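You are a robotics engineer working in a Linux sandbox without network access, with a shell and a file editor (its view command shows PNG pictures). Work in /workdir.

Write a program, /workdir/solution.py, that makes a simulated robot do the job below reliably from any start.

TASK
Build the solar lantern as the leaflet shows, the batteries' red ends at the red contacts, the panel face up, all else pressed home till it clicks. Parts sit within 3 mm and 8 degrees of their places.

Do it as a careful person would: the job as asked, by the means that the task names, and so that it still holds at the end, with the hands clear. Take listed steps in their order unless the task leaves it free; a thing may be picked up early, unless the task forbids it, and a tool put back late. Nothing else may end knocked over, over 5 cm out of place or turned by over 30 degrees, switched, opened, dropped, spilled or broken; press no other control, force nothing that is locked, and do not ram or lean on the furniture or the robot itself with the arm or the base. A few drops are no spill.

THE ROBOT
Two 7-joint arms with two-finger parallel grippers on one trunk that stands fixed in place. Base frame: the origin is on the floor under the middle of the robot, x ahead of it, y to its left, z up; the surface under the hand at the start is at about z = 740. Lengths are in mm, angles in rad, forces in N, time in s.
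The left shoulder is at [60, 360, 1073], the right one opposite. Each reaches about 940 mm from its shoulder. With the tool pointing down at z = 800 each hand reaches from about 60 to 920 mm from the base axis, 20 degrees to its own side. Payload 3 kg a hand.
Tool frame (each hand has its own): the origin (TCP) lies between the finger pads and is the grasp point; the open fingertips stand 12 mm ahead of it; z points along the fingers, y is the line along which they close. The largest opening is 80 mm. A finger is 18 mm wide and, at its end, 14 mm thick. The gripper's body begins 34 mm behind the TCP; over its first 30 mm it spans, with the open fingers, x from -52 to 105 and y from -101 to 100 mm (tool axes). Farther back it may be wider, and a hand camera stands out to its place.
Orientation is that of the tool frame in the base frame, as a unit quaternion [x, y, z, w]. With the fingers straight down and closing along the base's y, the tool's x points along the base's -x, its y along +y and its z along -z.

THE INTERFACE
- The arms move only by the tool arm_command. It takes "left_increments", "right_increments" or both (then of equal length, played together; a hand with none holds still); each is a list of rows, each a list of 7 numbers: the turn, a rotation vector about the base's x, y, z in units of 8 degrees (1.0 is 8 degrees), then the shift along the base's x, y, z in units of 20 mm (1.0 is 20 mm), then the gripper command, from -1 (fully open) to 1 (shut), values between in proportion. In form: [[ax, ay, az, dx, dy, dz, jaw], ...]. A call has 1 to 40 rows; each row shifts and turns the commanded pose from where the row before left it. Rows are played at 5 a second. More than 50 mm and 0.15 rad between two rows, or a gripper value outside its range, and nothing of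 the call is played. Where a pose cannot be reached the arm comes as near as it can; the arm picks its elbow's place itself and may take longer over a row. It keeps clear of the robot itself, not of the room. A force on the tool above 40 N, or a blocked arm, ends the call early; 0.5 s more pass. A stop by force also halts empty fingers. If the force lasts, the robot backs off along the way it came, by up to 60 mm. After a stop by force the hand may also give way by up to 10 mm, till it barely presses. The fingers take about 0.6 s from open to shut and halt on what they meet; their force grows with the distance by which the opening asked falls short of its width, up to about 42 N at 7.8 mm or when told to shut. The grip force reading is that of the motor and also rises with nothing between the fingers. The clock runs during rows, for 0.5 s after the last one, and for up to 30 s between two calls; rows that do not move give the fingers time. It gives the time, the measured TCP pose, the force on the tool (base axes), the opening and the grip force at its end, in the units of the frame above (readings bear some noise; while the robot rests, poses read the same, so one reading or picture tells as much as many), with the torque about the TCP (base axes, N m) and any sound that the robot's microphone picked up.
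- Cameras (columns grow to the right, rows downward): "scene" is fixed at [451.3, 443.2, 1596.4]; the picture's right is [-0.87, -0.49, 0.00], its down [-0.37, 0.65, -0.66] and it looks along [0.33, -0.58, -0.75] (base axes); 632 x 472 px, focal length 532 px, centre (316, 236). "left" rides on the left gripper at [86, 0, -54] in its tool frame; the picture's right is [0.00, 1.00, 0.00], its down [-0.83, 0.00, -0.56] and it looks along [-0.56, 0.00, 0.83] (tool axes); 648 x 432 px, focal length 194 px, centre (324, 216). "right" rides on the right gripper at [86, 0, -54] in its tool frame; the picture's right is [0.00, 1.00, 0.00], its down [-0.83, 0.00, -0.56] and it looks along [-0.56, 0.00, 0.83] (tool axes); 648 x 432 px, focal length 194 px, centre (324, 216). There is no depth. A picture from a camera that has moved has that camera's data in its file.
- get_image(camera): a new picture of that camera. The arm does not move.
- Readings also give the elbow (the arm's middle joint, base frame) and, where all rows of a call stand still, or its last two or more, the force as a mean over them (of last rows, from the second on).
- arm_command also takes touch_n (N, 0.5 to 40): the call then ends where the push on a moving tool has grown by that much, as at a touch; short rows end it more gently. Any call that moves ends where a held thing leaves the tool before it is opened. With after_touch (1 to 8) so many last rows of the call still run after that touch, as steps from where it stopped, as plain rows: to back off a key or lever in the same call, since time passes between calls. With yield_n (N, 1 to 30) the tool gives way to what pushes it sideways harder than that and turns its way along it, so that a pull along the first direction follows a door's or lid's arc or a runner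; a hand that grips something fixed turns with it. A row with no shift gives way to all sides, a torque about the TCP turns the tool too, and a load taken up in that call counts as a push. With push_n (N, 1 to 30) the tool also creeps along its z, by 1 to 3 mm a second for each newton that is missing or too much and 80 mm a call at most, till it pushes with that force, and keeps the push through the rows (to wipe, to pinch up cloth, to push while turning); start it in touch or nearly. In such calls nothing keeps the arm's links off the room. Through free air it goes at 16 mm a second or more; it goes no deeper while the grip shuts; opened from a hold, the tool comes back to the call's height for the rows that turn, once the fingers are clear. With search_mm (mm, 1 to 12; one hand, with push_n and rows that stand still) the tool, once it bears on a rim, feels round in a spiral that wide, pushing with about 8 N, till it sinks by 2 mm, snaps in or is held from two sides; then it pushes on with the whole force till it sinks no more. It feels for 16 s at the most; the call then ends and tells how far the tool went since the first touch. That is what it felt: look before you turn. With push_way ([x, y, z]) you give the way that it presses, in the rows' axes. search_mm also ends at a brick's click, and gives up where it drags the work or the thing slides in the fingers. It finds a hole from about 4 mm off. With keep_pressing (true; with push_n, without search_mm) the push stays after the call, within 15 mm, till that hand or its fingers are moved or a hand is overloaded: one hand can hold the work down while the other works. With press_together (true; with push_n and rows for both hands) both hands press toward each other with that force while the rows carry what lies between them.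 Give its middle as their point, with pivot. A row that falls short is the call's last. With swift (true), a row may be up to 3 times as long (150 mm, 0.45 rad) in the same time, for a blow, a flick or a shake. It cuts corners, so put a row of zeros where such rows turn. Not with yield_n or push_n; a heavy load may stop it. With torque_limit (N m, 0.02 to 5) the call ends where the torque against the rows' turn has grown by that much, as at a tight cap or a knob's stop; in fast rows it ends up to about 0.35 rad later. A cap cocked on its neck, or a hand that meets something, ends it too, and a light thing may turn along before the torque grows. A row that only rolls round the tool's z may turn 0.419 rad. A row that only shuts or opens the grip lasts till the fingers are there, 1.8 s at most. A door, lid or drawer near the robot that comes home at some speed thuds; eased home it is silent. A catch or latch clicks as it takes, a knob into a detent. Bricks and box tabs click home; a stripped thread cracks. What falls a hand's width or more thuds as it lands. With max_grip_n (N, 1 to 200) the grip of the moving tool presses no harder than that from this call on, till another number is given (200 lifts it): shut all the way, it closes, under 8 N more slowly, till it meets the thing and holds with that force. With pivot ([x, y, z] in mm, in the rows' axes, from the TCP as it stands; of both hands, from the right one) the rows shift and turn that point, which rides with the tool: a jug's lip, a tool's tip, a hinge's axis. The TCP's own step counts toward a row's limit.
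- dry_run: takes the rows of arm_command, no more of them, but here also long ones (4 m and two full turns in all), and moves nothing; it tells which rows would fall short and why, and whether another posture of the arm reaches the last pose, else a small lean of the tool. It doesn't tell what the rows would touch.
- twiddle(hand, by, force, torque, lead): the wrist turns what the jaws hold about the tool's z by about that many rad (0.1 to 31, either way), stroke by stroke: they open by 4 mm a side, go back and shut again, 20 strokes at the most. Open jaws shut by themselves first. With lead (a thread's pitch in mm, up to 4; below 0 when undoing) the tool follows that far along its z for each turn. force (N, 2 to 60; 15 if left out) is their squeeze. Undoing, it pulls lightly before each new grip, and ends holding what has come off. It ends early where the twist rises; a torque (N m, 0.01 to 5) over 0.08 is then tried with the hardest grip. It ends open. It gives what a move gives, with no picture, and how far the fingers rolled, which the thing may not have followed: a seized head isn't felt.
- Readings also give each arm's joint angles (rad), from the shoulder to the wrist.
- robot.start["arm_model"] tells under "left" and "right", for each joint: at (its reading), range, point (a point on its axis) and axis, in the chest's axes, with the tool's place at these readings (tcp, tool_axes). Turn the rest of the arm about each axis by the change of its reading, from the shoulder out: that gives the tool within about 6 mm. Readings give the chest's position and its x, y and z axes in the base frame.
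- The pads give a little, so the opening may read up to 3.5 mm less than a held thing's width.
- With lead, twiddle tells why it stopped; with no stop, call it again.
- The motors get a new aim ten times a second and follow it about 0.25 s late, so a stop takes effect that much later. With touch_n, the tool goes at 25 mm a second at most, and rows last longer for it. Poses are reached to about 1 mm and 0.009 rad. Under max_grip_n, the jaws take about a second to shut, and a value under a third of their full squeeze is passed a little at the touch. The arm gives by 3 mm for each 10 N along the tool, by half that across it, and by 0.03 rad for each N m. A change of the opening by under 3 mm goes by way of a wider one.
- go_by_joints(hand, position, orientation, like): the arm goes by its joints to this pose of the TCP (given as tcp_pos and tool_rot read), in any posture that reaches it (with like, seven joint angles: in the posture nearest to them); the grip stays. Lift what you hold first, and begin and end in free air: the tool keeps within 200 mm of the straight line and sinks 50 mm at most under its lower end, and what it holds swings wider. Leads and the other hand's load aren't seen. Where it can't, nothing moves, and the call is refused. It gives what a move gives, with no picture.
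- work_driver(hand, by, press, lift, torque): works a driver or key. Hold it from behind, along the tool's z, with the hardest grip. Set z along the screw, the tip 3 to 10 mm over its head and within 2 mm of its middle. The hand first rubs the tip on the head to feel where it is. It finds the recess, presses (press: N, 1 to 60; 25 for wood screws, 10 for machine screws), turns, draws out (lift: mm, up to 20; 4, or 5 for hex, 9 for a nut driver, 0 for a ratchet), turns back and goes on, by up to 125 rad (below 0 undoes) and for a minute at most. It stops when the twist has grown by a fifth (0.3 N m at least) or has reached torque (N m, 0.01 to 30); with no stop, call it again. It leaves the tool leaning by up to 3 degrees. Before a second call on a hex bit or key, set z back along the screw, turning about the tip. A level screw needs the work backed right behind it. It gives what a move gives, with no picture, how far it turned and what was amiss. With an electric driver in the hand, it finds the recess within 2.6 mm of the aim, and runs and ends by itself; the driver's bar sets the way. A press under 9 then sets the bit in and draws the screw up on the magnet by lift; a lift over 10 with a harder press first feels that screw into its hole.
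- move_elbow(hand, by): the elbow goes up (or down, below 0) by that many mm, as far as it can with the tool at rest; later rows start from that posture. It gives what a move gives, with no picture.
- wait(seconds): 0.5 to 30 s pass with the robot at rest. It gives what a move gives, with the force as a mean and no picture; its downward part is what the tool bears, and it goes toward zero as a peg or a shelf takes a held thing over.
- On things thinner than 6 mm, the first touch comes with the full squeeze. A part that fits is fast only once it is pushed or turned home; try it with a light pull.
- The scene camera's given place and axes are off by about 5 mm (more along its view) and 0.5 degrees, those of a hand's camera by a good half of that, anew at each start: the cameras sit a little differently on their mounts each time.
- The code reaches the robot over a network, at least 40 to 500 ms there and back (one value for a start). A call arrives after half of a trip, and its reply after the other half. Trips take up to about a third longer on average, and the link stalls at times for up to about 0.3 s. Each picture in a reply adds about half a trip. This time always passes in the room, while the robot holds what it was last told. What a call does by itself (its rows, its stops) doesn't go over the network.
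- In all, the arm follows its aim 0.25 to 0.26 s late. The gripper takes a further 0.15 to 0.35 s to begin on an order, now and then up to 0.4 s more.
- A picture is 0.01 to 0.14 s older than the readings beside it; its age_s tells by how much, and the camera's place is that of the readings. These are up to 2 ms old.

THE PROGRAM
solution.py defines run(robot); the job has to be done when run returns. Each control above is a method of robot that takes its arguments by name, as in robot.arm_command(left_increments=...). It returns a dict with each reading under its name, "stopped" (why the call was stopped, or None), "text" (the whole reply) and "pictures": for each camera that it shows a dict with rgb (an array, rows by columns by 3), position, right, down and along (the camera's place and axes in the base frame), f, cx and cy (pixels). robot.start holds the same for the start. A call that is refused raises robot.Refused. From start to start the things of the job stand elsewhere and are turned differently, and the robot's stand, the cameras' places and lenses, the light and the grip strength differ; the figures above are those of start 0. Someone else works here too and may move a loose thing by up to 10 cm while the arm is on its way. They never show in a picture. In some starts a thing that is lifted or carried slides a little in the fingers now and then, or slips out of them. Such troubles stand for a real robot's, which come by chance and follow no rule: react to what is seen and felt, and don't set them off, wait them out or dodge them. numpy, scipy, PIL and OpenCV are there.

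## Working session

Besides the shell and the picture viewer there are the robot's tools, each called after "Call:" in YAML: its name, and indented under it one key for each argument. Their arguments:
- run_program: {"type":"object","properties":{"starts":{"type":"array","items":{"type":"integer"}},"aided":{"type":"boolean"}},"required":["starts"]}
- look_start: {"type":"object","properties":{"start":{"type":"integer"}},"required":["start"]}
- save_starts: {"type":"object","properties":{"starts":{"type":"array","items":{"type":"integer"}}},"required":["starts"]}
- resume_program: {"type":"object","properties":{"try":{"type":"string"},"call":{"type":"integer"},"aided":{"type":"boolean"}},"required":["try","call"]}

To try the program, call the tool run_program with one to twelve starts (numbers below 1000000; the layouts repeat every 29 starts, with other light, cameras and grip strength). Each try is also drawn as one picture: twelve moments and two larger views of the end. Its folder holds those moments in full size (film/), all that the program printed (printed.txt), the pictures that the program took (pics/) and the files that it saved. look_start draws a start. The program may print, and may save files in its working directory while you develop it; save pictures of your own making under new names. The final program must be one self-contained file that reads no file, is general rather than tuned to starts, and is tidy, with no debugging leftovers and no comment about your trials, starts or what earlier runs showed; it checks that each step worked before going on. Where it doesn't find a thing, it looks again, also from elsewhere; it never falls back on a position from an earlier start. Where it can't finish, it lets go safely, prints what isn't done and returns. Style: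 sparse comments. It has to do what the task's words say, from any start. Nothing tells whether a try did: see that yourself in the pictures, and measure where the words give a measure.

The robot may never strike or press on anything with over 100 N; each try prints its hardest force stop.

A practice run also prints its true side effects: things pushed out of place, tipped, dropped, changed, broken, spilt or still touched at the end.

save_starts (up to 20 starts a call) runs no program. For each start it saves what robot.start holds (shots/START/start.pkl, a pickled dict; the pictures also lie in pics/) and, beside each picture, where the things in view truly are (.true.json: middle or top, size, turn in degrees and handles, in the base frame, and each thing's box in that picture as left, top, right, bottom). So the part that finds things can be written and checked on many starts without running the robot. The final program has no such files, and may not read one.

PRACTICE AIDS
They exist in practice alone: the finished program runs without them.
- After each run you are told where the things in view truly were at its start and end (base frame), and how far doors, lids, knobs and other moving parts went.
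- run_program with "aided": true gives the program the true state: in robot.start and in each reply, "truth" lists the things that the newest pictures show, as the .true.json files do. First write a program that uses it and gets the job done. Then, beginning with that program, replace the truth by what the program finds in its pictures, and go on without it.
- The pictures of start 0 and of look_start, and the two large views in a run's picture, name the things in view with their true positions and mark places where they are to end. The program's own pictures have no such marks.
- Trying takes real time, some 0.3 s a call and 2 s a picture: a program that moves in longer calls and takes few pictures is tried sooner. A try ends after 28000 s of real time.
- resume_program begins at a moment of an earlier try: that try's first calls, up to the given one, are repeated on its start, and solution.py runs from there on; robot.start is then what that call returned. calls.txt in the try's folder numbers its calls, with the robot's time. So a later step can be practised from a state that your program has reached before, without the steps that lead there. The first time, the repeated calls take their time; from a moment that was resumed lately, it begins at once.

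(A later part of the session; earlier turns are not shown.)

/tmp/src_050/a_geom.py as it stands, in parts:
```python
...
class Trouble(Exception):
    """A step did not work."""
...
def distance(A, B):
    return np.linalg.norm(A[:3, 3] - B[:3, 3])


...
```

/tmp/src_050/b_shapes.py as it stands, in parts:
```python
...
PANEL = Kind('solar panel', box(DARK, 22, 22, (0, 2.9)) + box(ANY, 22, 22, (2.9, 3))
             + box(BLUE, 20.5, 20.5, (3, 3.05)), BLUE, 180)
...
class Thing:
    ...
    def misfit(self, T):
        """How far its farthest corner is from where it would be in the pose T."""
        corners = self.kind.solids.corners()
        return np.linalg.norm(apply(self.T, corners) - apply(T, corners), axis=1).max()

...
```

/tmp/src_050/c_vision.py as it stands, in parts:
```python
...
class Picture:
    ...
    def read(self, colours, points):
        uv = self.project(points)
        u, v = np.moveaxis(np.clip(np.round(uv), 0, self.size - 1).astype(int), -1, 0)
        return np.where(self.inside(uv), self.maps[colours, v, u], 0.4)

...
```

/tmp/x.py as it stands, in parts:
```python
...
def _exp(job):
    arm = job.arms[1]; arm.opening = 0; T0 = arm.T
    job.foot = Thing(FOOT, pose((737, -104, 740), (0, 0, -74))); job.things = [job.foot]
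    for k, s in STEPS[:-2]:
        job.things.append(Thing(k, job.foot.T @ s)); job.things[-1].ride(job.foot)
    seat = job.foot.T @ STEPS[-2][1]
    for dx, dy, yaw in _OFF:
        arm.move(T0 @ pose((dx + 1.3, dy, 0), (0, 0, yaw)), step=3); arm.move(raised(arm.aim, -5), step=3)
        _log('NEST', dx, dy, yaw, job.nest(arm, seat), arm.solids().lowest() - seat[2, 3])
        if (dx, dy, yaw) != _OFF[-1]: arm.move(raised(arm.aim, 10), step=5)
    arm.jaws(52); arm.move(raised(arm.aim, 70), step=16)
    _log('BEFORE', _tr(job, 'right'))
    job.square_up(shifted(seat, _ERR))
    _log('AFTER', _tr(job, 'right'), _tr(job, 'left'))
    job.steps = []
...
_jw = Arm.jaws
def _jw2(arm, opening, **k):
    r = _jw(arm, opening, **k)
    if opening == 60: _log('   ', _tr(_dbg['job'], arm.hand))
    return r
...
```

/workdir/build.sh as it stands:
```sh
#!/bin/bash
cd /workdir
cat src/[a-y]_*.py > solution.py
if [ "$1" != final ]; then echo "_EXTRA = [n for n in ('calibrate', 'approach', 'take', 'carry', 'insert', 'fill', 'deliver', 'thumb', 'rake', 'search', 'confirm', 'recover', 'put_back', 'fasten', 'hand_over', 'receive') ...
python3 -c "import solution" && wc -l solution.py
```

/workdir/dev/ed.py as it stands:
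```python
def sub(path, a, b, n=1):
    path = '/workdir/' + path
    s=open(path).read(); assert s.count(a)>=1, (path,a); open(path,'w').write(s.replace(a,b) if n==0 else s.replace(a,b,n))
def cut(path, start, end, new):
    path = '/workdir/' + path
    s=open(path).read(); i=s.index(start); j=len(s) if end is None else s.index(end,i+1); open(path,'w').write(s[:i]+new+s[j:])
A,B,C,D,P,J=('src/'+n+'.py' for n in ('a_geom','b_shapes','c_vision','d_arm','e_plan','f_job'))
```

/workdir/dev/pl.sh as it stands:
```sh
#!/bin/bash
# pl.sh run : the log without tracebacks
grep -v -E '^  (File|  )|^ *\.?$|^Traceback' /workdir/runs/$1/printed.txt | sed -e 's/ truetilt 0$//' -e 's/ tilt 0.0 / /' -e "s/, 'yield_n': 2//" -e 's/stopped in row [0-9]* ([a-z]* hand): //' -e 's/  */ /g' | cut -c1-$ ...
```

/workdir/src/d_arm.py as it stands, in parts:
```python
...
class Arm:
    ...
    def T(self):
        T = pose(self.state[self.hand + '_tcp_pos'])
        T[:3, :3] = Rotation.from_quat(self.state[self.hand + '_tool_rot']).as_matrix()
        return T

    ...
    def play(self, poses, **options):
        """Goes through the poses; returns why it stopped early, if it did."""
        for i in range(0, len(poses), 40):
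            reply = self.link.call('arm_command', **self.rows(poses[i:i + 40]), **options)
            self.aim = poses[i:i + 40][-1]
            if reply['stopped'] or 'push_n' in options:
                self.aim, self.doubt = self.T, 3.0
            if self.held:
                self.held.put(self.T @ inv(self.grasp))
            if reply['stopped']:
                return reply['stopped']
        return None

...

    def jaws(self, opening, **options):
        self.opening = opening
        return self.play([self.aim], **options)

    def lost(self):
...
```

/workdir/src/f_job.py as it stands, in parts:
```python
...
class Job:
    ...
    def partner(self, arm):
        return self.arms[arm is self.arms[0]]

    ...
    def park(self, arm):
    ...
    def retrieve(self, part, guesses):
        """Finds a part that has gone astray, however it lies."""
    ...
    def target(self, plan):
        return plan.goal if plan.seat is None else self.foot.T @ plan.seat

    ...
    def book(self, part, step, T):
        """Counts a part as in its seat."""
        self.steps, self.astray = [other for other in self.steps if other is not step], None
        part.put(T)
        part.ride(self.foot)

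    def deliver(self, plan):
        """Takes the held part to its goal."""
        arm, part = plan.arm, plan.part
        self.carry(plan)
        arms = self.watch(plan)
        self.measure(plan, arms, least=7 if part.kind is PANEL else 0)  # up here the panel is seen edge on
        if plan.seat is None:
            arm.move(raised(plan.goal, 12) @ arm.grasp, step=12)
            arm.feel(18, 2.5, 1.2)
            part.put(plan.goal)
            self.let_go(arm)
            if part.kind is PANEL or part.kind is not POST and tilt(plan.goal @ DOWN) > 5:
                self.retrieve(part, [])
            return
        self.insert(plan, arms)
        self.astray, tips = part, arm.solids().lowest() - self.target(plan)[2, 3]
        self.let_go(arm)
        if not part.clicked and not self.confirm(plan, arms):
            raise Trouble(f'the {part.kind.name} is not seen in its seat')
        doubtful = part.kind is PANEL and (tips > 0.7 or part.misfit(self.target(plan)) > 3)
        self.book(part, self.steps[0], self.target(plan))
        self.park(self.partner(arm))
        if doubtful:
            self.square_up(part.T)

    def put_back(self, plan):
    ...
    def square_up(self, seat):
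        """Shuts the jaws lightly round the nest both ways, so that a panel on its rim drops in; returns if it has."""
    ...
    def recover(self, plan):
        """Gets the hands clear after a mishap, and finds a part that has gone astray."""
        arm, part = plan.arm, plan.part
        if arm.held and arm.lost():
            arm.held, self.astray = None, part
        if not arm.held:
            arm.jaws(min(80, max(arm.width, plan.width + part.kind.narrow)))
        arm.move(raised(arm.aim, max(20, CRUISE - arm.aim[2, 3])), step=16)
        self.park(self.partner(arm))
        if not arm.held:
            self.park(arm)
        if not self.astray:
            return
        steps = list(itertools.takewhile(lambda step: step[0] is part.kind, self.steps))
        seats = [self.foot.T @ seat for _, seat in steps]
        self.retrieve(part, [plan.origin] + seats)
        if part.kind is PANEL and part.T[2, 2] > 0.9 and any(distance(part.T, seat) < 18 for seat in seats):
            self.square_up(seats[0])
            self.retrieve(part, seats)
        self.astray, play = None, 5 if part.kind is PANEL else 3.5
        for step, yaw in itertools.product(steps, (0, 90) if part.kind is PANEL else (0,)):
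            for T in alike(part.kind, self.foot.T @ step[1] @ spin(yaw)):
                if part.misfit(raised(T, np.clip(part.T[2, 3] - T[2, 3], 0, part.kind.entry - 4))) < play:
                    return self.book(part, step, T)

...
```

```bash
cd /workdir; dev/pl.sh 055_start82 200
```

```text
[563|7] #3 r {'touch_n': 2} at [736.3, -102.3, 884.7] F [0.1, 0.4, 0.2] w 42.9 touch;
[566|9] #4 r {'touch_n': 2} at [736.3, -102.2, 884.7] F [0.2, -0.2, 0.9] w 42.9 touch; 
[567|11] #5 r {'touch_n': 2} at [736.2, -102.1, 884.7] F [0.5, -0.8, 0.7] w 42.9 touch; 
[568|11] NESTED False tips 2.30
[568|11] NEST -3 0 0 False 2.2971882056236836
[572|15] BEFORE [(' foot', [737.0, -104.0, 756.0], -74.0, 0), ('panel', [736.0, -101.0, 874.0], -74.0, 6), (' roof', [737.0, -104.0, 861.0], -74.0, 0)]
[579|22] #12 r {'touch_n': 4} at [736.1, -102.4, 878.6] F [0.2, -0.4, -0.7] w 79.9 
[582|31] #13 r {'max_grip_n': 3, 'yield_n': 1} at [736.2, -102.4, 878.7] F [0.0, -0.1, -0.5] w 44.1 
[590|33] #14 r {'max_grip_n': 200} at [735.8, -102.8, 878.7] F [-0.3, 0.2, -0.6] w 60.1 pop 
a joint popped open; it will be pressed home again
[591|35] [(' foot', [737.0, -104.0, 756.0], -74.0, 0), ('panel', [736.0, -102.0, 874.0], -74.0, 6), (' roof', [737.0, -104.0, 861.0], -74.0, 0)]
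[598|43] #18 r {'touch_n': 4} at [735.3, -103.1, 878.9] F [-0.6, 0.8, -0.4] w 80.1 
[601|51] #19 r {'max_grip_n': 3, 'yield_n': 1} at [735.4, -103.2, 879.0] F [0.3, -0.5, 0.2] w 43.7 
[608|53] #20 r {'max_grip_n': 200} at [736.2, -102.3, 878.9] F [-0.1, 0.7, -0.1] w 59.8 
[609|54] [(' foot', [737.0, -104.0, 756.0], -74.0, 0), ('panel', [736.0, -104.0, 872.0], -74.0, 0), (' roof', [737.0, -104.0, 861.0], -74.0, 0)]
[611|56] SQUARED True
[611|58] AFTER [(' foot', [737.0, -104.0, 756.0], -74.0, 0), ('panel', [736.0, -104.0, 872.0], -74.0, 0), (' roof', [737.0, -104.0, 861.0], -74.0, 0)] [(' foot', [737.0, -104.0, 756.0], -74.0, 0), ('p
[611|58] END pictures 0 calls 24
```

```bash
cd /workdir; cat > /tmp/e1.py <<'E'
exec(open('dev/ed.py').read())
sub(D, "or 'push_n' in options:", "or 'yield_n' in options:")
sub(J, """            arm.opening = 0
            arm.play([arm.aim] * 12, max_grip_n=3, yield_n=1)
            widths.append(arm.width)
            arm.jaws(60, max_grip_n=200)
""", """            widths.append(arm.gauge(60))
""")
sub(D, """    def jaws(self, opening, **options):
        self.opening = opening
        return self.play([self.aim], **options)
""", """    def jaws(self, opening):
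        self.opening = opening
        self.play([self.aim])

    def gauge(self, opening):
        \"\"\"Shuts the jaws lightly, giving way to what they meet, and opens them again; returns the width met.\"\"\"
        self.opening = 0
        self.play([self.aim] * 12, max_grip_n=3, yield_n=1)
        width = self.width
        self.jaws(opening)
        self.play([self.aim], max_grip_n=200)
        return width
""")
sub(J, """        doubtful = part.kind is PANEL and (tips > 0.7 or part.misfit(self.target(plan)) > 3)
        self.book(part, self.steps[0], self.target(plan))
        self.park(self.partner(arm))
        if doubtful:
            self.square_up(part.T)
""", """        seat = self.target(plan)
        if part.kind is PANEL and (tips > 0.7 or part.misfit(seat) > 3) and not self.square_up(seat):
            raise Trouble('the panel lies askew')
        self.book(part, self.steps[0], seat)
        self.park(self.partner(arm))
""")
sub(J, """        if part.kind is PANEL and part.T[2, 2] > 0.9 and any(distance(part.T, seat) < 18 for seat in seats):
            self.square_up(seats[0])
            self.retrieve(part, seats)
        self.astray, play = None, 5 if part.kind is PANEL else 3.5
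""", """        play = 3.5
        if part.kind is PANEL and part.T[2, 2] > 0.9 and any(distance(part.T, seat) < 18 for seat in seats):
            play = 6 if self.square_up(seats[0]) else 0
            self.retrieve(part, seats)
        self.astray = None
""")
E
python3 /tmp/e1.py; grep -n "jaws(" src/*.py
cat > dev/x_sq.py.tail <<'E'
E
rm dev/x_sq.py.tail
sed -i 's/def _jw2(arm, opening, \*\*k):/def _jw2(arm, opening):/; s/r = _jw(arm, opening, \*\*k)/r = _jw(arm, opening)/' dev/x_sq.py
(cat dev/x_sq.py; echo "_OFF, _ERR = [(0,4,3)], (1.5,1.2,0)") > /tmp/x.py; ./build.sh /tmp/x.py
```

```text
src/d_arm.py:175:    def jaws(self, opening):
src/d_arm.py:184:        self.jaws(opening)
src/f_job.py:384:        arm.jaws(0)
src/f_job.py:417:        taker.jaws(0)
src/f_job.py:422:        free.jaws(80)
src/f_job.py:539:        arm.jaws(min(80, arm.bite + part.kind.narrow))
src/f_job.py:611:            arm.jaws(min(80, max(arm.width, plan.width + part.kind.narrow)))
2058 solution.py
```

Call:
resume_program:
  try: "050_start82"
  call: 330
  aided: true

```text
start 82: the program ran to its end; ended at 614 s after 26 calls; force stops 0; side effects: none; picture: runs/056_start82/film.png
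truly, at the start (base frame, mm): lantern foot middle [736.0, -105.0, 756.0], turned -73.0 degrees; lantern solar panel middle [621.0, 34.0, 756.0], turned -76.0 degrees; red-ended battery middle [596.0, 135.0, 753.0], turned 14.0 degrees; red-ended battery middle [607.0, 91.0, 753.0], turned 14.0 degrees; lamp unit middle [823.0, 39.0, 774.0], turned -108.0 degrees; opal shade middle [800.0, 151.0, 776.0], turned -86.0 degrees; corner post middle [811.0, -256.0, 804.0], turned -96.0 degrees; corner post middle [808.0, -295.0, 804.0], turned -96.0 degrees; corner post middle [804.0, -335.0, 804.0], turned -96.0 degrees; corner post middle [800.0, -375.0, 804.0], turned -96.0 degrees; lantern roof middle [630.0, -273.0, 754.0], turned -55.0 degrees; panel frame middle [699.0, -429.0, 748.0], turned -61.0 degrees; parts rest middle [611.0, 77.0, 747.0], turned -76.0 degrees
truly, at the end (base frame, mm): lantern foot middle [737.0, -104.0, 756.0], turned -74.0 degrees; lantern solar panel middle [737.0, -104.0, 872.0], turned -74.0 degrees; lamp unit middle [737.0, -104.0, 790.0], turned -164.0 degrees; opal shade middle [737.0, -104.0, 818.0], turned -74.0 degrees; corner post middle [685.0, -75.0, 803.0], turned -74.0 degrees; corner post middle [765.0, -52.0, 803.0], turned -89.0 degrees; corner post middle [708.0, -156.0, 803.0], turned -73.0 degrees; corner post middle [789.0, -133.0, 803.0], turned -74.0 degrees; lantern roof middle [737.0, -104.0, 861.0], turned -74.0 degrees; panel frame middle [699.0, -429.0, 748.0], turned -61.0 degrees; post holder middle [806.0, -315.0, 752.0], turned -96.0 degrees; parts rest middle [611.0, 77.0, 747.0], turned -76.0 degrees; leaflet middle [1012.0, -42.0, 873.0], turned -82.0 degrees
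                                                                                                                                                                                                                                                                                                                                                                                                                                                                                                                                                                                                                                                                                                                                                                                                                                                                                                                                                                                                                                                                                                                                                                                                                                                                                                                                                                                                                                                                                                                                                                                                                                                                                                                                                                                                                                                                                                                                                                                                                                                                                                                                                                                                                                                                                                                                                                                                                                                                                                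                                                                                                  .
```

```bash
cd /workdir; dev/pl.sh 056_start82 200; cat dev/sm.py | head -40; ./build.sh
```

```text
[564|7] #3 r {'touch_n': 2} at [733.5, -106.4, 885.1] F [-0.1, 0.4, -0.1] w 42.9 touch; 
[566|9] #4 r {'touch_n': 2} at [733.5, -106.4, 885.1] F [-0.1, 0.5, 0.5] w 42.9 touch; 
[567|11] #5 r {'touch_n': 2} at [733.5, -106.4, 885.0] F [-0.2, 0.3, 0.9] w 42.9 touch; 
[569|11] NESTED False tips 2.60
[569|11] NEST 0 4 3 False 2.5976075188270897
[572|16] BEFORE [(' foot', [737.0, -104.0, 756.0], -74.0, 0), ('panel', [733.0, -104.0, 874.0], -75.0, 6), (' roof', [737.0, -104.0, 861.0], -74.0, 0)]
[579|24] #12 r {'touch_n': 4} at [738.3, -103.0, 878.4] F [0.5, 0.0, 0.5] w 79.9 
[583|35] #13 r {'max_grip_n': 3, 'yield_n': 1} at [737.8, -103.3, 878.5] F [-0.9, 1.1, 0.4] w 44.2 pop, pop 
a joint popped open; it will be pressed home again
[591|38] [(' foot', [737.0, -104.0, 756.0], -74.0, 0), ('panel', [737.0, -104.0, 872.0], -74.0, 0), (' roof', [737.0, -104.0, 861.0], -74.0, 0)]
[591|39] #16 r {'max_grip_n': 200} at [737.8, -103.3, 878.5] F [-0.5, -0.1, -0.4] w 59.8 
[599|47] #19 r {'touch_n': 4} at [737.6, -102.7, 879.6] F [0.4, -0.3, 0.7] w 79.9 
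[602|57] #20 r {'max_grip_n': 3, 'yield_n': 1} at [737.6, -102.6, 879.6] F [-0.1, -0.5, 0.0] w 43.9 
[610|60] [(' foot', [737.0, -104.0, 756.0], -74.0, 0), ('panel', [737.0, -104.0, 872.0], -74.0, 0), (' roof', [737.0, -104.0, 861.0], -74.0, 0)]
[610|61] #23 r {'max_grip_n': 200} at [737.6, -102.6, 879.6] F [-0.2, 0.2, 0.3] w 59.7 
[614|62] SQUARED True
[614|65] AFTER [(' foot', [737.0, -104.0, 756.0], -74.0, 0), ('panel', [737.0, -104.0, 872.0], -74.0, 0), (' roof', [737.0, -104.0, 861.0], -74.0, 0)] [(' foot', [737.0, -104.0, 756.0], -74.0, 0), ('p
[614|65] END pictures 0 calls 26
import sys,re,glob
import numpy as np
def nums(s): return [float(x) for x in re.findall(r'-?\d+\.?\d*',s)]
for d in sorted(glob.glob(f'/workdir/runs/{sys.argv[1]}*')):
    out=[]
    for l in open(d+'/printed.txt'):
        l=re.sub(r' +',' ',l.rstrip()); snd=''.join({'snap':'*','pop':'p','thud':'T'}[w] for w in re.findall(r'\b(snap|pop|thud)\b',l))
        if 'NOPLAN' in l or 'RAKED' in l or 'DEVDROP' in l: out.append(' '+' '.join(l.split()[1:3]).replace('DEVDROP','DD'))
        elif 'PLAN' in l:
            m=re.search(r'\[(\d+)\|.*PLAN (\w+ ?\w*?) (left|right) last=(\w+) cost (\S+) lean (\d+ then \d+ tilted \d+).*call (\d+)',l)
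            nm={'solar panel':'PV','panel frame':'FR'}.get(m[2],m[2][:2].upper())
            out.append(f"\n  #{m[7]} {nm} {m[3][0]}{'' if m[4]=='True' else ' RELAY'} {m[6].replace(' then ','>').replace(' tilted 0','').replace(' tilted ',' t')}°" if len(sys.argv)>2 else f" |{nm}{m[3][0]}{'' if m[4]=='True' else 'R'}")
        elif ' held ' in l and ' slid [' in l:
            sl=nums(re.search(r'slid (.*?)\] [a-z]',l)[1]); e=re.search(r'ERR \[(.*?)\]',l); su=float(re.search(r'held (\S+)',l)[1])
            if su<0.58: out.append(f' s{su}')
            if max(abs(sl[0]),abs(sl[2]))>3.5 or abs(sl[4])>4: 
                t=f" slid({sl[0]:.0f},{sl[2]:.0f},{sl[4]:.0f}°)"
                if t not in out[-2:]: out.append(t)
            if e and np.abs(nums(e[1])).max()>2.2: out.append(' E('+','.join(f'{x:.0f}' for x in nums(e[1]))+')')
        elif 'watch []' in l: out.append(' NOWATCH')
        elif 'left the' in l or 'held thing' in l: out.append(' {DROP '+re.search(r'#\d+',l)[0]+snd+'}')
        elif "'touch_n': 4}" in l and 'touch;' not in l and not snd: pass
        elif 'touch_n' in l: out.append(('t' if out and out[-1][-1] in 't*pP' else ' t')+snd)
        elif 'push_n' in l:
            if "'push_n': 1," not in l or snd: out.append('P'+snd)
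        elif re.search(r' #\d+ ',l) and (snd or 'stopped' in l): out.append(' {'+re.search(r'#\d+',l)[0]+snd+(' STOP' if 'stopped' in l else '')+'}')
        elif 'THUMB' in l: out.append(' ['+l.split('THUMB ')[1][:5]+']')
        elif 'CONFIRM' in l:
            m=re.search(r'CONFIRM (\w+) clicked (\w+) sure (\S+) misfit (\S+)',l); out.append(f" C({m[1][0]},{m[3]},{m[4]})")
        elif 'TROUBLE' in l: out.append(' !'+l[l.index('TROUBLE')+11:][:50]+'!')
        elif ' hunt ' in l:
            m=re.search(r'hunt (\S+) (\w+ ?\w?)',l); out.append(f' h({m[2]} {m[1]})')
        elif 'tumbled' in l: out.append(' tu'+re.search(r'tumbled (\S+)',l)[1])
        elif 'RETRIEVED' in l: out.append(' FOUND('+re.sub(r'.*? tilt (\S+)(?: ERR)?',r'\1',l)[:50]+')')
        elif 'UNFOLD' in l: out.append(' U')
        elif 'PULL ' in l: out.append(' PULL '+re.search(r'PULL (\[.*?\])',l)[1]+str(re.findall(r"foot', (\d+)",l)))
        elif 'Error' in l or l.startswith('Not done') or 'Refused' in l: out.append(' '+l[:150])
        elif 'END' in l: out.append(' END '+l.split(']')[0][1:])
    s=re.sub(r't{3,}',lambda m:f't{len(m[0])}',''.join(out))
    print(d.split('/')[-1],s[:int(__import__("os").environ.get("N",1500))])
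2030 solution.py
```

```bash
cd /workdir; python3 - <<'E'
s=open('dev/sm.py').read()
s=s.replace("        elif 'UNFOLD' in l:", "        elif 'NESTED' in l: out.append(' N('+l.split('NESTED ')[1].replace('rue tips','').replace('alse tips','')+')')\n        elif 'SQUARED' in l: out.append(' SQ'+l.split('SQUARED ')[1][0])\n        elif 'UNFOLD' in l:")
open('dev/sm.py','w').write(s)
E
tail -3 solution.py | cut -c1-100
```

```text
    finally: pickle.dump(_aims, open('aims.pkl', 'wb'))
_wrap(Job, 'nest', lambda r, job, arm, seat: _log(f'  NESTED {r} tips {arm.solids().lowest() - seat[
_wrap(Job, 'square_up', lambda r, job, seat: _log('  SQUARED', r))
```

Call:
run_program:
  starts: [82,85,86,87,88,89,90,91,92,93,94,95]

```text
start 82: the program ran to its end; ended at 668 s after 384 calls; force stops 0; side effects: none; picture: runs/057_start82/film.png
truly, at the start (base frame, mm): lantern foot middle [736.0, -105.0, 756.0], turned -73.0 degrees; lantern solar panel middle [621.0, 34.0, 756.0], turned -76.0 degrees; red-ended battery middle [596.0, 135.0, 753.0], turned 14.0 degrees; red-ended battery middle [607.0, 91.0, 753.0], turned 14.0 degrees; lamp unit middle [823.0, 39.0, 774.0], turned -108.0 degrees; opal shade middle [800.0, 151.0, 776.0], turned -86.0 degrees; corner post middle [811.0, -256.0, 804.0], turned -96.0 degrees; corner post middle [808.0, -295.0, 804.0], turned -96.0 degrees; corner post middle [804.0, -335.0, 804.0], turned -96.0 degrees; corner post middle [800.0, -375.0, 804.0], turned -96.0 degrees; lantern roof middle [630.0, -273.0, 754.0], turned -55.0 degrees; panel frame middle [699.0, -429.0, 748.0], turned -61.0 degrees; parts rest middle [611.0, 77.0, 747.0], turned -76.0 degrees
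truly, at the end (base frame, mm): lantern foot middle [737.0, -104.0, 756.0], turned -74.0 degrees; lantern solar panel middle [737.0, -104.0, 872.0], turned -74.0 degrees; lamp unit middle [737.0, -104.0, 790.0], turned -164.0 degrees; opal shade middle [737.0, -104.0, 818.0], turned -74.0 degrees; corner post middle [685.0, -75.0, 803.0], turned -74.0 degrees; corner post middle [765.0, -52.0, 803.0], turned -89.0 degrees; corner post middle [708.0, -156.0, 803.0], turned -73.0 degrees; corner post middle [789.0, -132.0, 803.0], turned -74.0 degrees; lantern roof middle [737.0, -104.0, 861.0], turned -74.0 degrees; panel frame middle [737.0, -104.0, 869.0], turned -74.0 degrees
                                                                                                                                                                                                                                                                                                                                                                                                                                                                                                                                                                                                                                                                                                                                                                                                                                                                                                                                                                                                                                                                                                                                                                                                                                                                                                                                                                                                                                                                                                                                                                                                                                                                                                                                                                             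                                                                                                                                                                                                                                                                                                                                                                                                                                                                                                                                                                                                                                                                                                                                                                                                                     .

start 85: the program ran to its end; ended at 742 s after 434 calls; force stops 0; side effects: none; picture: runs/057_start85/film.png
truly, at the start (base frame, mm): lantern foot middle [762.0, -124.0, 756.0], turned -84.0 degrees; lantern solar panel middle [686.0, 106.0, 756.0], turned -91.0 degrees; red-ended battery middle [688.0, 210.0, 753.0], turned -1.0 degrees; red-ended battery middle [687.0, 165.0, 753.0], turned -1.0 degrees; lamp unit middle [677.0, -4.0, 774.0], turned -88.0 degrees; opal shade middle [802.0, 181.0, 776.0], turned -109.0 degrees; corner post middle [799.0, -250.0, 804.0], turned -64.0 degrees; corner post middle [816.0, -285.0, 804.0], turned -64.0 degrees; corner post middle [834.0, -321.0, 804.0], turned -64.0 degrees; corner post middle [852.0, -357.0, 804.0], turned -64.0 degrees; lantern roof middle [663.0, -268.0, 754.0], turned -95.0 degrees; panel frame middle [678.0, -391.0, 748.0], turned -61.0 degrees; parts rest middle [687.0, 150.0, 747.0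], turned -91.0 degrees
truly, at the end (base frame, mm): lantern foot middle [763.0, -123.0, 756.0], turned -84.0 degrees; lantern solar panel middle [762.0, -123.0, 872.0], turned -83.0 degrees; lamp unit middle [763.0, -123.0, 790.0], turned -84.0 degrees; opal shade middle [763.0, -123.0, 818.0], turned -84.0 degrees; corner post middle [809.0, -160.0, 803.0], turned -54.0 degrees; corner post middle [800.0, -77.0, 803.0], turned -40.0 degrees; corner post middle [725.0, -169.0, 803.0], turned -54.0 degrees; corner post middle [717.0, -85.0, 803.0], turned -69.0 degrees; lantern roof middle [763.0, -123.0, 861.0], turned -84.0 degrees; panel frame middle [763.0, -123.0, 869.0], turned -84.0 degrees
                                                                                                                                                                                                                                                                                                                                                                                                                                                                                                                                                                                                                                                                                                                                                                                                                                                                                                                                                                                                                                                                                                                                                                                                                                                                                                                                                                                                                                                                                                                                                                                                                                                                                                                                                      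                                                                                                                                                                                                                                                                                                                                                                                                                                                                                                                                                                                                                                                                                                                                                                                                                                            .

start 86: the program ran to its end; ended at 676 s after 373 calls; force stops 0; side effects: none; picture: runs/057_start86/film.png
truly, at the start (base frame, mm): lantern foot middle [733.0, -93.0, 756.0], turned -102.0 degrees; lantern solar panel middle [648.0, 78.0, 756.0], turned -79.0 degrees; red-ended battery middle [628.0, 180.0, 753.0], turned 11.0 degrees; red-ended battery middle [636.0, 135.0, 753.0], turned 11.0 degrees; lamp unit middle [828.0, 36.0, 774.0], turned -80.0 degrees; opal shade middle [771.0, 152.0, 776.0], turned -73.0 degrees; corner post middle [813.0, -256.0, 804.0], turned -80.0 degrees; corner post middle [820.0, -295.0, 804.0], turned -80.0 degrees; corner post middle [828.0, -335.0, 804.0], turned -80.0 degrees; corner post middle [835.0, -374.0, 804.0], turned -80.0 degrees; lantern roof middle [627.0, -281.0, 754.0], turned -101.0 degrees; panel frame middle [720.0, -418.0, 748.0], turned -71.0 degrees; parts rest middle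 [639.0, 121.0, 747.0], turned -79.0 degrees
truly, at the end (base frame, mm): lantern foot middle [735.0, -93.0, 756.0], turned -102.0 degrees; lantern solar panel middle [735.0, -94.0, 872.0], turned -102.0 degrees; lamp unit middle [735.0, -93.0, 790.0], turned -102.0 degrees; opal shade middle [735.0, -93.0, 818.0], turned -102.0 degrees; corner post middle [785.0, -61.0, 803.0], turned -57.0 degrees; corner post middle [767.0, -143.0, 803.0], turned -72.0 degrees; corner post middle [702.0, -44.0, 803.0], turned -57.0 degrees; corner post middle [685.0, -126.0, 803.0], turned -57.0 degrees; lantern roof middle [735.0, -93.0, 861.0], turned -102.0 degrees; panel frame middle [735.0, -93.0, 869.0], turned -12.0 degrees
                                                                                                                                                                                                                                                                                                                                                                                                                                                                                                                                                                                                                                                                                                                                                                                                                                                                                                                                                                                                                                                                                                                                                                                                                                                                                                                                                                                                                                                                                                                                                                                                                                                                                                                                  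                                                                                                                                                                                                                                                                                                                                                                                                                                                                                                                                                                                                                                                                                                                                                                                                                                                                .

start 87: the program ran to its end; ended at 1778 s after 809 calls; force stops 0; side effects: none; picture: runs/057_start87/film.png
truly, at the start (base frame, mm): lantern foot middle [786.0, -81.0, 756.0], turned -69.0 degrees; lantern solar panel middle [599.0, 0.0, 756.0], turned -95.0 degrees; red-ended battery middle [609.0, 104.0, 753.0], turned -5.0 degrees; red-ended battery middle [605.0, 59.0, 753.0], turned -5.0 degrees; lamp unit middle [734.0, 83.0, 774.0], turned -82.0 degrees; opal shade middle [805.0, 220.0, 776.0], turned -104.0 degrees; corner post middle [824.0, -282.0, 804.0], turned -57.0 degrees; corner post middle [846.0, -315.0, 804.0], turned -57.0 degrees; corner post middle [867.0, -349.0, 804.0], turned -57.0 degrees; corner post middle [889.0, -383.0, 804.0], turned -57.0 degrees; lantern roof middle [646.0, -276.0, 754.0], turned -92.0 degrees; panel frame middle [607.0, -407.0, 748.0], turned -105.0 degrees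; parts rest middle [603.0, 44.0, 747.0], turned -95.0 degrees
truly, at the end (base frame, mm): lantern foot middle [785.0, -81.0, 756.0], turned -69.0 degrees; lantern solar panel middle [785.0, -81.0, 872.0], turned -70.0 degrees; lamp unit middle [785.0, -81.0, 790.0], turned -69.0 degrees; opal shade middle [785.0, -81.0, 818.0], turned -160.0 degrees; corner post middle [839.0, -105.0, 803.0], turned -39.0 degrees; corner post middle [731.0, -56.0, 803.0], turned -159.0 degrees; corner post middle [810.0, -27.0, 803.0], turned -40.0 degrees; corner post middle [761.0, -135.0, 803.0], turned -25.0 degrees; lantern roof middle [785.0, -81.0, 861.0], turned -71.0 degrees; panel frame middle [785.0, -81.0, 869.0], turned -71.0 degrees
                                                                                                                                                                                                                                                                                                                                                                                                                                                                                                                                                                                                                                                                                                                                                                                                                                                                                                                                                                                                                                                                                                                                                                                                                                                                                                                                                                                                                                                                                                                                                                                                                                                                                                                   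                                                                                                                                                                                                                                                                                                                                                                                                                                                                                                                                                                                                                                                                                                                                                                                                                                                                               .

start 88: the program ran to its end; ended at 1065 s after 538 calls; force stops 0; side effects: none; picture: runs/057_start88/film.png
truly, at the start (base frame, mm): lantern foot middle [794.0, -117.0, 756.0], turned -101.0 degrees; lantern solar panel middle [688.0, 58.0, 756.0], turned -84.0 degrees; red-ended battery middle [677.0, 162.0, 753.0], turned 6.0 degrees; red-ended battery middle [682.0, 117.0, 753.0], turned 6.0 degrees; lamp unit middle [859.0, 42.0, 774.0], turned -83.0 degrees; opal shade middle [824.0, 155.0, 776.0], turned -124.0 degrees; corner post middle [815.0, -256.0, 804.0], turned -61.0 degrees; corner post middle [834.0, -291.0, 804.0], turned -61.0 degrees; corner post middle [853.0, -326.0, 804.0], turned -61.0 degrees; corner post middle [873.0, -362.0, 804.0], turned -61.0 degrees; lantern roof middle [609.0, -261.0, 754.0], turned -79.0 degrees; panel frame middle [702.0, -420.0, 748.0], turned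 -69.0 degrees; parts rest middle [684.0, 102.0, 747.0], turned -84.0 degrees
truly, at the end (base frame, mm): lantern foot middle [794.0, -117.0, 756.0], turned -102.0 degrees; lantern solar panel middle [793.0, -117.0, 872.0], turned -101.0 degrees; lamp unit middle [794.0, -117.0, 790.0], turned -102.0 degrees; opal shade middle [794.0, -117.0, 818.0], turned 168.0 degrees; corner post middle [843.0, -84.0, 803.0], turned -41.0 degrees; corner post middle [826.0, -166.0, 803.0], turned -57.0 degrees; corner post middle [761.0, -67.0, 803.0], turned -57.0 degrees; corner post middle [744.0, -149.0, 803.0], turned -42.0 degrees; lantern roof middle [794.0, -117.0, 861.0], turned -101.0 degrees; panel frame middle [794.0, -117.0, 869.0], turned -11.0 degrees
                                                                                                                                                                                                                                                                                                                                                                                                                                                                                                                                                                                                                                                                                                                                                                                                                                                                                                                                                                                                                                                                                                                                                                                                                                                                                                                                                                                                                                                                                                                                                                                                                                                                                            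                                                                                                                                                                                                                                                                                                                                                                                                                                                                                                                                                                                                                                                                                                                                                                                                                                                                                                      .

start 89: the program ran to its end; ended at 894 s after 499 calls; force stops 0; side effects: none; picture: runs/057_start89/film.png
truly, at the start (base frame, mm): lantern foot middle [707.0, -108.0, 756.0], turned -88.0 degrees; lantern solar panel middle [680.0, 71.0, 756.0], turned -80.0 degrees; red-ended battery middle [662.0, 173.0, 753.0], turned 10.0 degrees; red-ended battery middle [670.0, 129.0, 753.0], turned 10.0 degrees; lamp unit middle [788.0, 29.0, 774.0], turned -92.0 degrees; opal shade middle [803.0, 216.0, 776.0], turned -101.0 degrees; corner post middle [801.0, -242.0, 804.0], turned -74.0 degrees; corner post middle [812.0, -280.0, 804.0], turned -74.0 degrees; corner post middle [823.0, -319.0, 804.0], turned -74.0 degrees; corner post middle [834.0, -357.0, 804.0], turned -74.0 degrees; lantern roof middle [630.0, -264.0, 754.0], turned -66.0 degrees; panel frame middle [683.0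, -420.0, 748.0], turned -80.0 degrees; parts rest middle [672.0, 114.0, 747.0], turned -80.0 degrees; post holder middle [818.0, -300.0, 752.0], turned -74.0 degrees
truly, at the end (base frame, mm): lantern foot middle [708.0, -108.0, 756.0], turned -87.0 degrees; lantern solar panel middle [708.0, -108.0, 872.0], turned -87.0 degrees; lamp unit middle [708.0, -108.0, 790.0], turned -88.0 degrees; opal shade middle [708.0, -108.0, 818.0], turned -88.0 degrees; corner post middle [752.0, -148.0, 803.0], turned -72.0 degrees; corner post middle [748.0, -64.0, 803.0], turned -57.0 degrees; corner post middle [668.0, -152.0, 803.0], turned -57.0 degrees; corner post middle [664.0, -68.0, 803.0], turned -57.0 degrees; lantern roof middle [708.0, -108.0, 861.0], turned -88.0 degrees; panel frame middle [708.0, -108.0, 869.0], turned -87.0 degrees
                                                                                                                                                                                                                                                                                                                                                                                                                                                                                                                                                                                                                                                                                                                                                                                                                                                                                                                                                                                                                                                                                                                                                                                                                                                                                                                                                                                                                                                                                                                                                                                                       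                                                                                                                                                                                                                                                                                                                                                                                                                                                                                                                                                                                                                                                                                                                                                                                                                                                                                                                                                                                           .

start 90: the program ran to its end; ended at 743 s after 456 calls; force stops 0; side effects: none; picture: runs/057_start90/film.png
truly, at the start (base frame, mm): lantern foot middle [712.0, -67.0, 756.0], turned -97.0 degrees; lantern solar panel middle [633.0, 64.0, 756.0], turned -95.0 degrees; red-ended battery middle [642.0, 168.0, 753.0], turned -5.0 degrees; red-ended battery middle [638.0, 123.0, 753.0], turned -5.0 degrees; lamp unit middle [826.0, -57.0, 774.0], turned -79.0 degrees; opal shade middle [775.0, 173.0, 776.0], turned -111.0 degrees; corner post middle [837.0, -276.0, 804.0], turned -116.0 degrees; corner post middle [819.0, -312.0, 804.0], turned -116.0 degrees; corner post middle [801.0, -348.0, 804.0], turned -116.0 degrees; corner post middle [783.0, -384.0, 804.0], turned -116.0 degrees; lantern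 roof middle [676.0, -293.0, 754.0], turned -84.0 degrees; panel frame middle [585.0, -400.0, 748.0], turned -87.0 degrees; post holder middle [810.0, -330.0, 752.0], turned -116.0 degrees; parts rest middle [637.0, 108.0, 747.0], turned -95.0 degrees
truly, at the end (base frame, mm): lantern foot middle [712.0, -67.0, 756.0], turned -97.0 degrees; lantern solar panel middle [712.0, -67.0, 872.0], turned -96.0 degrees; lamp unit middle [712.0, -67.0, 790.0], turned -96.0 degrees; opal shade middle [712.0, -67.0, 818.0], turned -97.0 degrees; corner post middle [665.0, -104.0, 803.0], turned -97.0 degrees; corner post middle [675.0, -21.0, 803.0], turned -97.0 degrees; corner post middle [749.0, -114.0, 803.0], turned -96.0 degrees; corner post middle [758.0, -30.0, 803.0], turned -97.0 degrees; lantern roof middle [712.0, -67.0, 861.0], turned -96.0 degrees; panel frame middle [712.0, -67.0, 869.0], turned -96.0 degrees
                                                                                                                                                                                                                                                                                                                                                                                                                                                                                                                                                                                                                                                                                                                                                                                                                                                                                                                                                                                                                                                                                                                                                                                                                                                                                                                                                                                                                                                                                                                        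                                                                                                                                                                                                                                                                                                                                                                                                                                                                                                                                                                                                                                                                                                                                                                                                                                                                                                                                                                                                                                                                          .

start 91: the program ran to its end; ended at 732 s after 439 calls; force stops 0; side effects: none; picture: runs/057_start91/film.png
truly, at the start (base frame, mm): lantern foot middle [753.0, -47.0, 756.0], turned -93.0 degrees; lantern solar panel middle [628.0, -35.0, 756.0], turned -89.0 degrees; red-ended battery middle [626.0, 69.0, 753.0], turned 1.0 degrees; red-ended battery middle [626.0, 24.0, 753.0], turned 1.0 degrees; lamp unit middle [893.0, 60.0, 774.0], turned -58.0 degrees; opal shade middle [900.0, 178.0, 776.0], turned -57.0 degrees; corner post middle [830.0, -261.0, 804.0], turned -88.0 degrees; corner post middle [832.0, -301.0, 804.0], turned -88.0 degrees; corner post middle [833.0, -341.0, 804.0], turned -88.0 degrees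; corner post middle [834.0, -381.0, 804.0], turned -88.0 degrees; lantern roof middle [698.0, -250.0, 754.0], turned -87.0 degrees; panel frame middle [748.0, -419.0, 748.0], turned -120.0 degrees; parts rest middle [627.0, 9.0, 747.0], turned -89.0 degrees
truly, at the end (base frame, mm): lantern foot middle [754.0, -48.0, 756.0], turned -92.0 degrees; lantern solar panel middle [754.0, -48.0, 872.0], turned -91.0 degrees; lamp unit middle [754.0, -48.0, 790.0], turned -92.0 degrees; opal shade middle [754.0, -48.0, 818.0], turned -92.0 degrees; corner post middle [794.0, -92.0, 803.0], turned -62.0 degrees; corner post middle [714.0, -5.0, 803.0], turned -62.0 degrees; corner post middle [710.0, -88.0, 803.0], turned -62.0 degrees; corner post middle [797.0, -8.0, 803.0], turned -92.0 degrees; lantern roof middle [754.0, -48.0, 861.0], turned -92.0 degrees; panel frame middle [754.0, -48.0, 869.0], turned -92.0 degrees
                                                                                                                                                                                                                                                                                                                                                                                                                                                                                                                                                                                                                                                                                                                                                                                                                                                                                                                                                                                                                                                                                                                                                                                                                                                                                                                                                                                                                                                                                                                     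                                                                                                                                                                                                                                                                                                                                                                                                                                                                                                                                                                                                                                                                                                                                                                                                                                                                                                                                                                                                                                                                             .

start 92: the program ran to its end; ended at 797 s after 411 calls; force stops 0; side effects: none; picture: runs/057_start92/film.png
truly, at the start (base frame, mm): lantern foot middle [781.0, -102.0, 756.0], turned -100.0 degrees; lantern solar panel middle [686.0, 107.0, 756.0], turned -51.0 degrees; red-ended battery middle [621.0, 188.0, 753.0], turned 39.0 degrees; red-ended battery middle [649.0, 153.0, 753.0], turned 39.0 degrees; lamp unit middle [865.0, 30.0, 774.0], turned -70.0 degrees; opal shade middle [900.0, 202.0, 776.0], turned -75.0 degrees; corner post middle [845.0, -295.0, 804.0], turned -103.0 degrees; corner post middle [835.0, -334.0, 804.0], turned -103.0 degrees; corner post middle [826.0, -373.0, 804.0], turned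 -103.0 degrees; corner post middle [817.0, -412.0, 804.0], turned -103.0 degrees; lantern roof middle [667.0, -260.0, 754.0], turned -73.0 degrees; panel frame middle [590.0, -378.0, 748.0], turned -98.0 degrees; parts rest middle [659.0, 141.0, 747.0], turned -51.0 degrees; post holder middle [831.0, -354.0, 752.0], turned -103.0 degrees
truly, at the end (base frame, mm): lantern foot middle [784.0, -101.0, 756.0], turned -99.0 degrees; lantern solar panel middle [784.0, -101.0, 872.0], turned -100.0 degrees; lamp unit middle [784.0, -101.0, 790.0], turned -99.0 degrees; opal shade middle [784.0, -101.0, 818.0], turned -99.0 degrees; corner post middle [736.0, -136.0, 803.0], turned -84.0 degrees; corner post middle [750.0, -53.0, 803.0], turned -129.0 degrees; corner post middle [819.0, -150.0, 803.0], turned -129.0 degrees; corner post middle [833.0, -67.0, 803.0], turned -99.0 degrees; lantern roof middle [784.0, -101.0, 861.0], turned -99.0 degrees; panel frame middle [784.0, -101.0, 869.0], turned -100.0 degrees
                                                                                                                                                                                                                                                                                                                                                                                                                                                                                                                                                                                                                                                                                                                                                                                                                                                                                                                                                                                                                                                                                                                                                                                                                                                                                                                                                                                                                    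                                                                                                                                                                                                                                                                                                                                                                                                                                                                                                                                                                                                                                                                                                                                                                                                                                                                                                                                                                                                                                                                                                                                                                              .

start 93: the program ran to its end; ended at 676 s after 369 calls; force stops 0; side effects: none; picture: runs/057_start93/film.png
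truly, at the start (base frame, mm): lantern foot middle [787.0, -71.0, 756.0], turned -91.0 degrees; lantern solar panel middle [623.0, 55.0, 756.0], turned -102.0 degrees; red-ended battery middle [645.0, 156.0, 753.0], turned -12.0 degrees; red-ended battery middle [635.0, 112.0, 753.0], turned -12.0 degrees; lamp unit middle [750.0, 73.0, 774.0], turned -83.0 degrees; opal shade middle [798.0, 176.0, 776.0], turned -96.0 degrees; corner post middle [848.0, -291.0, 804.0], turned -105.0 degrees; corner post middle [838.0, -329.0, 804.0], turned -105.0 degrees; corner post middle [828.0, -368.0, 804.0], turned -105.0 degrees; corner post middle [818.0, -407.0, 804.0], turned -105.0 degrees; lantern roof middle [645.0, -140.0, 754.0], turned -80.0 degrees; panel frame middle [737.0, -386.0, 748.0], turned -103.0 degrees; parts rest middle [632.0, 98.0, 747.0], turned -102.0 degrees; post holder middle [833.0, -349.0, 752.0], turned -105.0 degrees
truly, at the end (base frame, mm): lantern foot middle [786.0, -71.0, 756.0], turned -91.0 degrees; lantern solar panel middle [786.0, -71.0, 872.0], turned -91.0 degrees; lamp unit middle [786.0, -71.0, 790.0], turned -91.0 degrees; opal shade middle [786.0, -71.0, 818.0], turned -91.0 degrees; corner post middle [743.0, -112.0, 803.0], turned -91.0 degrees; corner post middle [745.0, -28.0, 803.0], turned -122.0 degrees; corner post middle [827.0, -114.0, 803.0], turned -121.0 degrees; corner post middle [829.0, -30.0, 803.0], turned -107.0 degrees; lantern roof middle [786.0, -71.0, 861.0], turned -91.0 degrees; panel frame middle [786.0, -71.0, 869.0], turned -91.0 degrees
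                                                                                                                                                                                                                                                                                                                                                                                                                                                                                                                                                                                                                                                                                                                                                                                                                                                                                                                                                                                                                                                                                                                                                                                                                                                                                                                                                                                                                                                                                                                                                                                                                                                                                                                                                                                                                                                                                                                                                                                                                                                                                                                                                                                                                                                                                                                                                                                                                                                                                                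                                                                                                  .

start 94: the program ran to its end; ended at 681 s after 396 calls; force stops 0; side effects: none; picture: runs/057_start94/film.png
truly, at the start (base frame, mm): lantern foot middle [773.0, -116.0, 756.0], turned -92.0 degrees; lantern solar panel middle [690.0, 116.0, 756.0], turned -85.0 degrees; red-ended battery middle [681.0, 220.0, 753.0], turned 5.0 degrees; red-ended battery middle [685.0, 175.0, 753.0], turned 5.0 degrees; lamp unit middle [810.0, 71.0, 774.0], turned -115.0 degrees; opal shade middle [810.0, 172.0, 776.0], turned -119.0 degrees; corner post middle [830.0, -288.0, 804.0], turned -91.0 degrees; corner post middle [829.0, -328.0, 804.0], turned -91.0 degrees; corner post middle [828.0, -367.0, 804.0], turned -91.0 degrees; corner post middle [827.0, -407.0, 804.0], turned -91.0 degrees; lantern roof middle [723.0, -261.0, 754.0], turned -79.0 degrees; panel frame middle [578.0, -386.0, 748.0], turned -89.0 degrees; parts rest middle [686.0, 160.0, 747.0], turned -85.0 degrees
truly, at the end (base frame, mm): lantern foot middle [771.0, -115.0, 756.0], turned -91.0 degrees; lantern solar panel middle [771.0, -115.0, 872.0], turned -91.0 degrees; lamp unit middle [771.0, -115.0, 790.0], turned 179.0 degrees; opal shade middle [771.0, -115.0, 818.0], turned -91.0 degrees; corner post middle [728.0, -156.0, 803.0], turned -76.0 degrees; corner post middle [729.0, -72.0, 803.0], turned -77.0 degrees; corner post middle [812.0, -158.0, 803.0], turned -121.0 degrees; corner post middle [813.0, -74.0, 803.0], turned -91.0 degrees; lantern roof middle [771.0, -115.0, 861.0], turned -91.0 degrees; panel frame middle [771.0, -115.0, 869.0],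 turned -91.0 degrees
                                                                                                                                                                                                                                                                                                                                                                                                                                                                                                                                                                                                                                                                                                                                                                                                                                                                                                                                                                                                                                                                                                                                                                                                                                                                                                                                                                                                                                                                                                                                                                                                                                                                                                                                                                                                                                                                                                                                                                                                                                                                                                                                                                                                                                                                                                                                                                                                                                                                          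                                                                                                                        .

start 95: the program ran to its end; ended at 793 s after 446 calls; force stops 0; side effects: none; picture: runs/057_start95/film.png
truly, at the start (base frame, mm): lantern foot middle [719.0, -120.0, 756.0], turned -94.0 degrees; lantern solar panel middle [620.0, 110.0, 756.0], turned -110.0 degrees; red-ended battery middle [656.0, 208.0, 753.0], turned -20.0 degrees; red-ended battery middle [641.0, 165.0, 753.0], turned -20.0 degrees; lamp unit middle [781.0, 50.0, 774.0], turned -82.0 degrees; opal shade middle [801.0, 193.0, 776.0], turned -95.0 degrees; corner post middle [832.0, -286.0, 804.0], turned -65.0 degrees; corner post middle [848.0, -322.0, 804.0], turned -65.0 degrees; corner post middle [865.0, -359.0, 804.0], turned -65.0 degrees; corner post middle [882.0, -395.0, 804.0], turned -65.0 degrees; lantern roof middle [720.0, -294.0, 754.0], turned -95.0 degrees; panel frame middle [593.0, -331.0, 748.0], turned -67.0 degrees; parts rest middle [635.0, 151.0, 747.0], turned -110.0 degrees; brake disc middle [230.0, -930.0, 748.0], turned 180.0 degrees; blue parts tray middle [225.0, -985.0, 745.0], turned 180.0 degrees; small solder spool middle [298.0, -1030.0, 760.0], turned 180.0 degrees
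truly, at the end (base frame, mm): lantern foot middle [717.0, -119.0, 756.0], turned -94.0 degrees; lantern solar panel middle [717.0, -120.0, 872.0], turned -94.0 degrees; lamp unit middle [717.0, -119.0, 790.0], turned -95.0 degrees; opal shade middle [717.0, -119.0, 818.0], turned -94.0 degrees; corner post middle [762.0, -81.0, 803.0], turned -49.0 degrees; corner post middle [756.0, -164.0, 803.0], turned -64.0 degrees; corner post middle [678.0, -74.0, 803.0], turned -79.0 degrees; corner post middle [672.0, -158.0, 803.0], turned -49.0 degrees; lantern roof middle [717.0, -119.0, 861.0], turned -94.0 degrees; panel frame middle [717.0, -119.0, 869.0], turned -94.0 degrees; parts rest middle [635.0, 151.0, 747.0], turned -110.0 degrees
                                                                                                                                                                                                                                                                                                                                                                                                                                                                                                                                                                                                                                                                                                                                                                                                                                                                                                                                                                                                                                                                                                                                                                                                                                                                                                                                                                                                                                                                                                                                                                                                                                                                                                              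                                                                                                                                                                                                                                                                                                                                                                                                                                                                                                                                                                                                                                                                                                                                                                                                                                                                                    .
```

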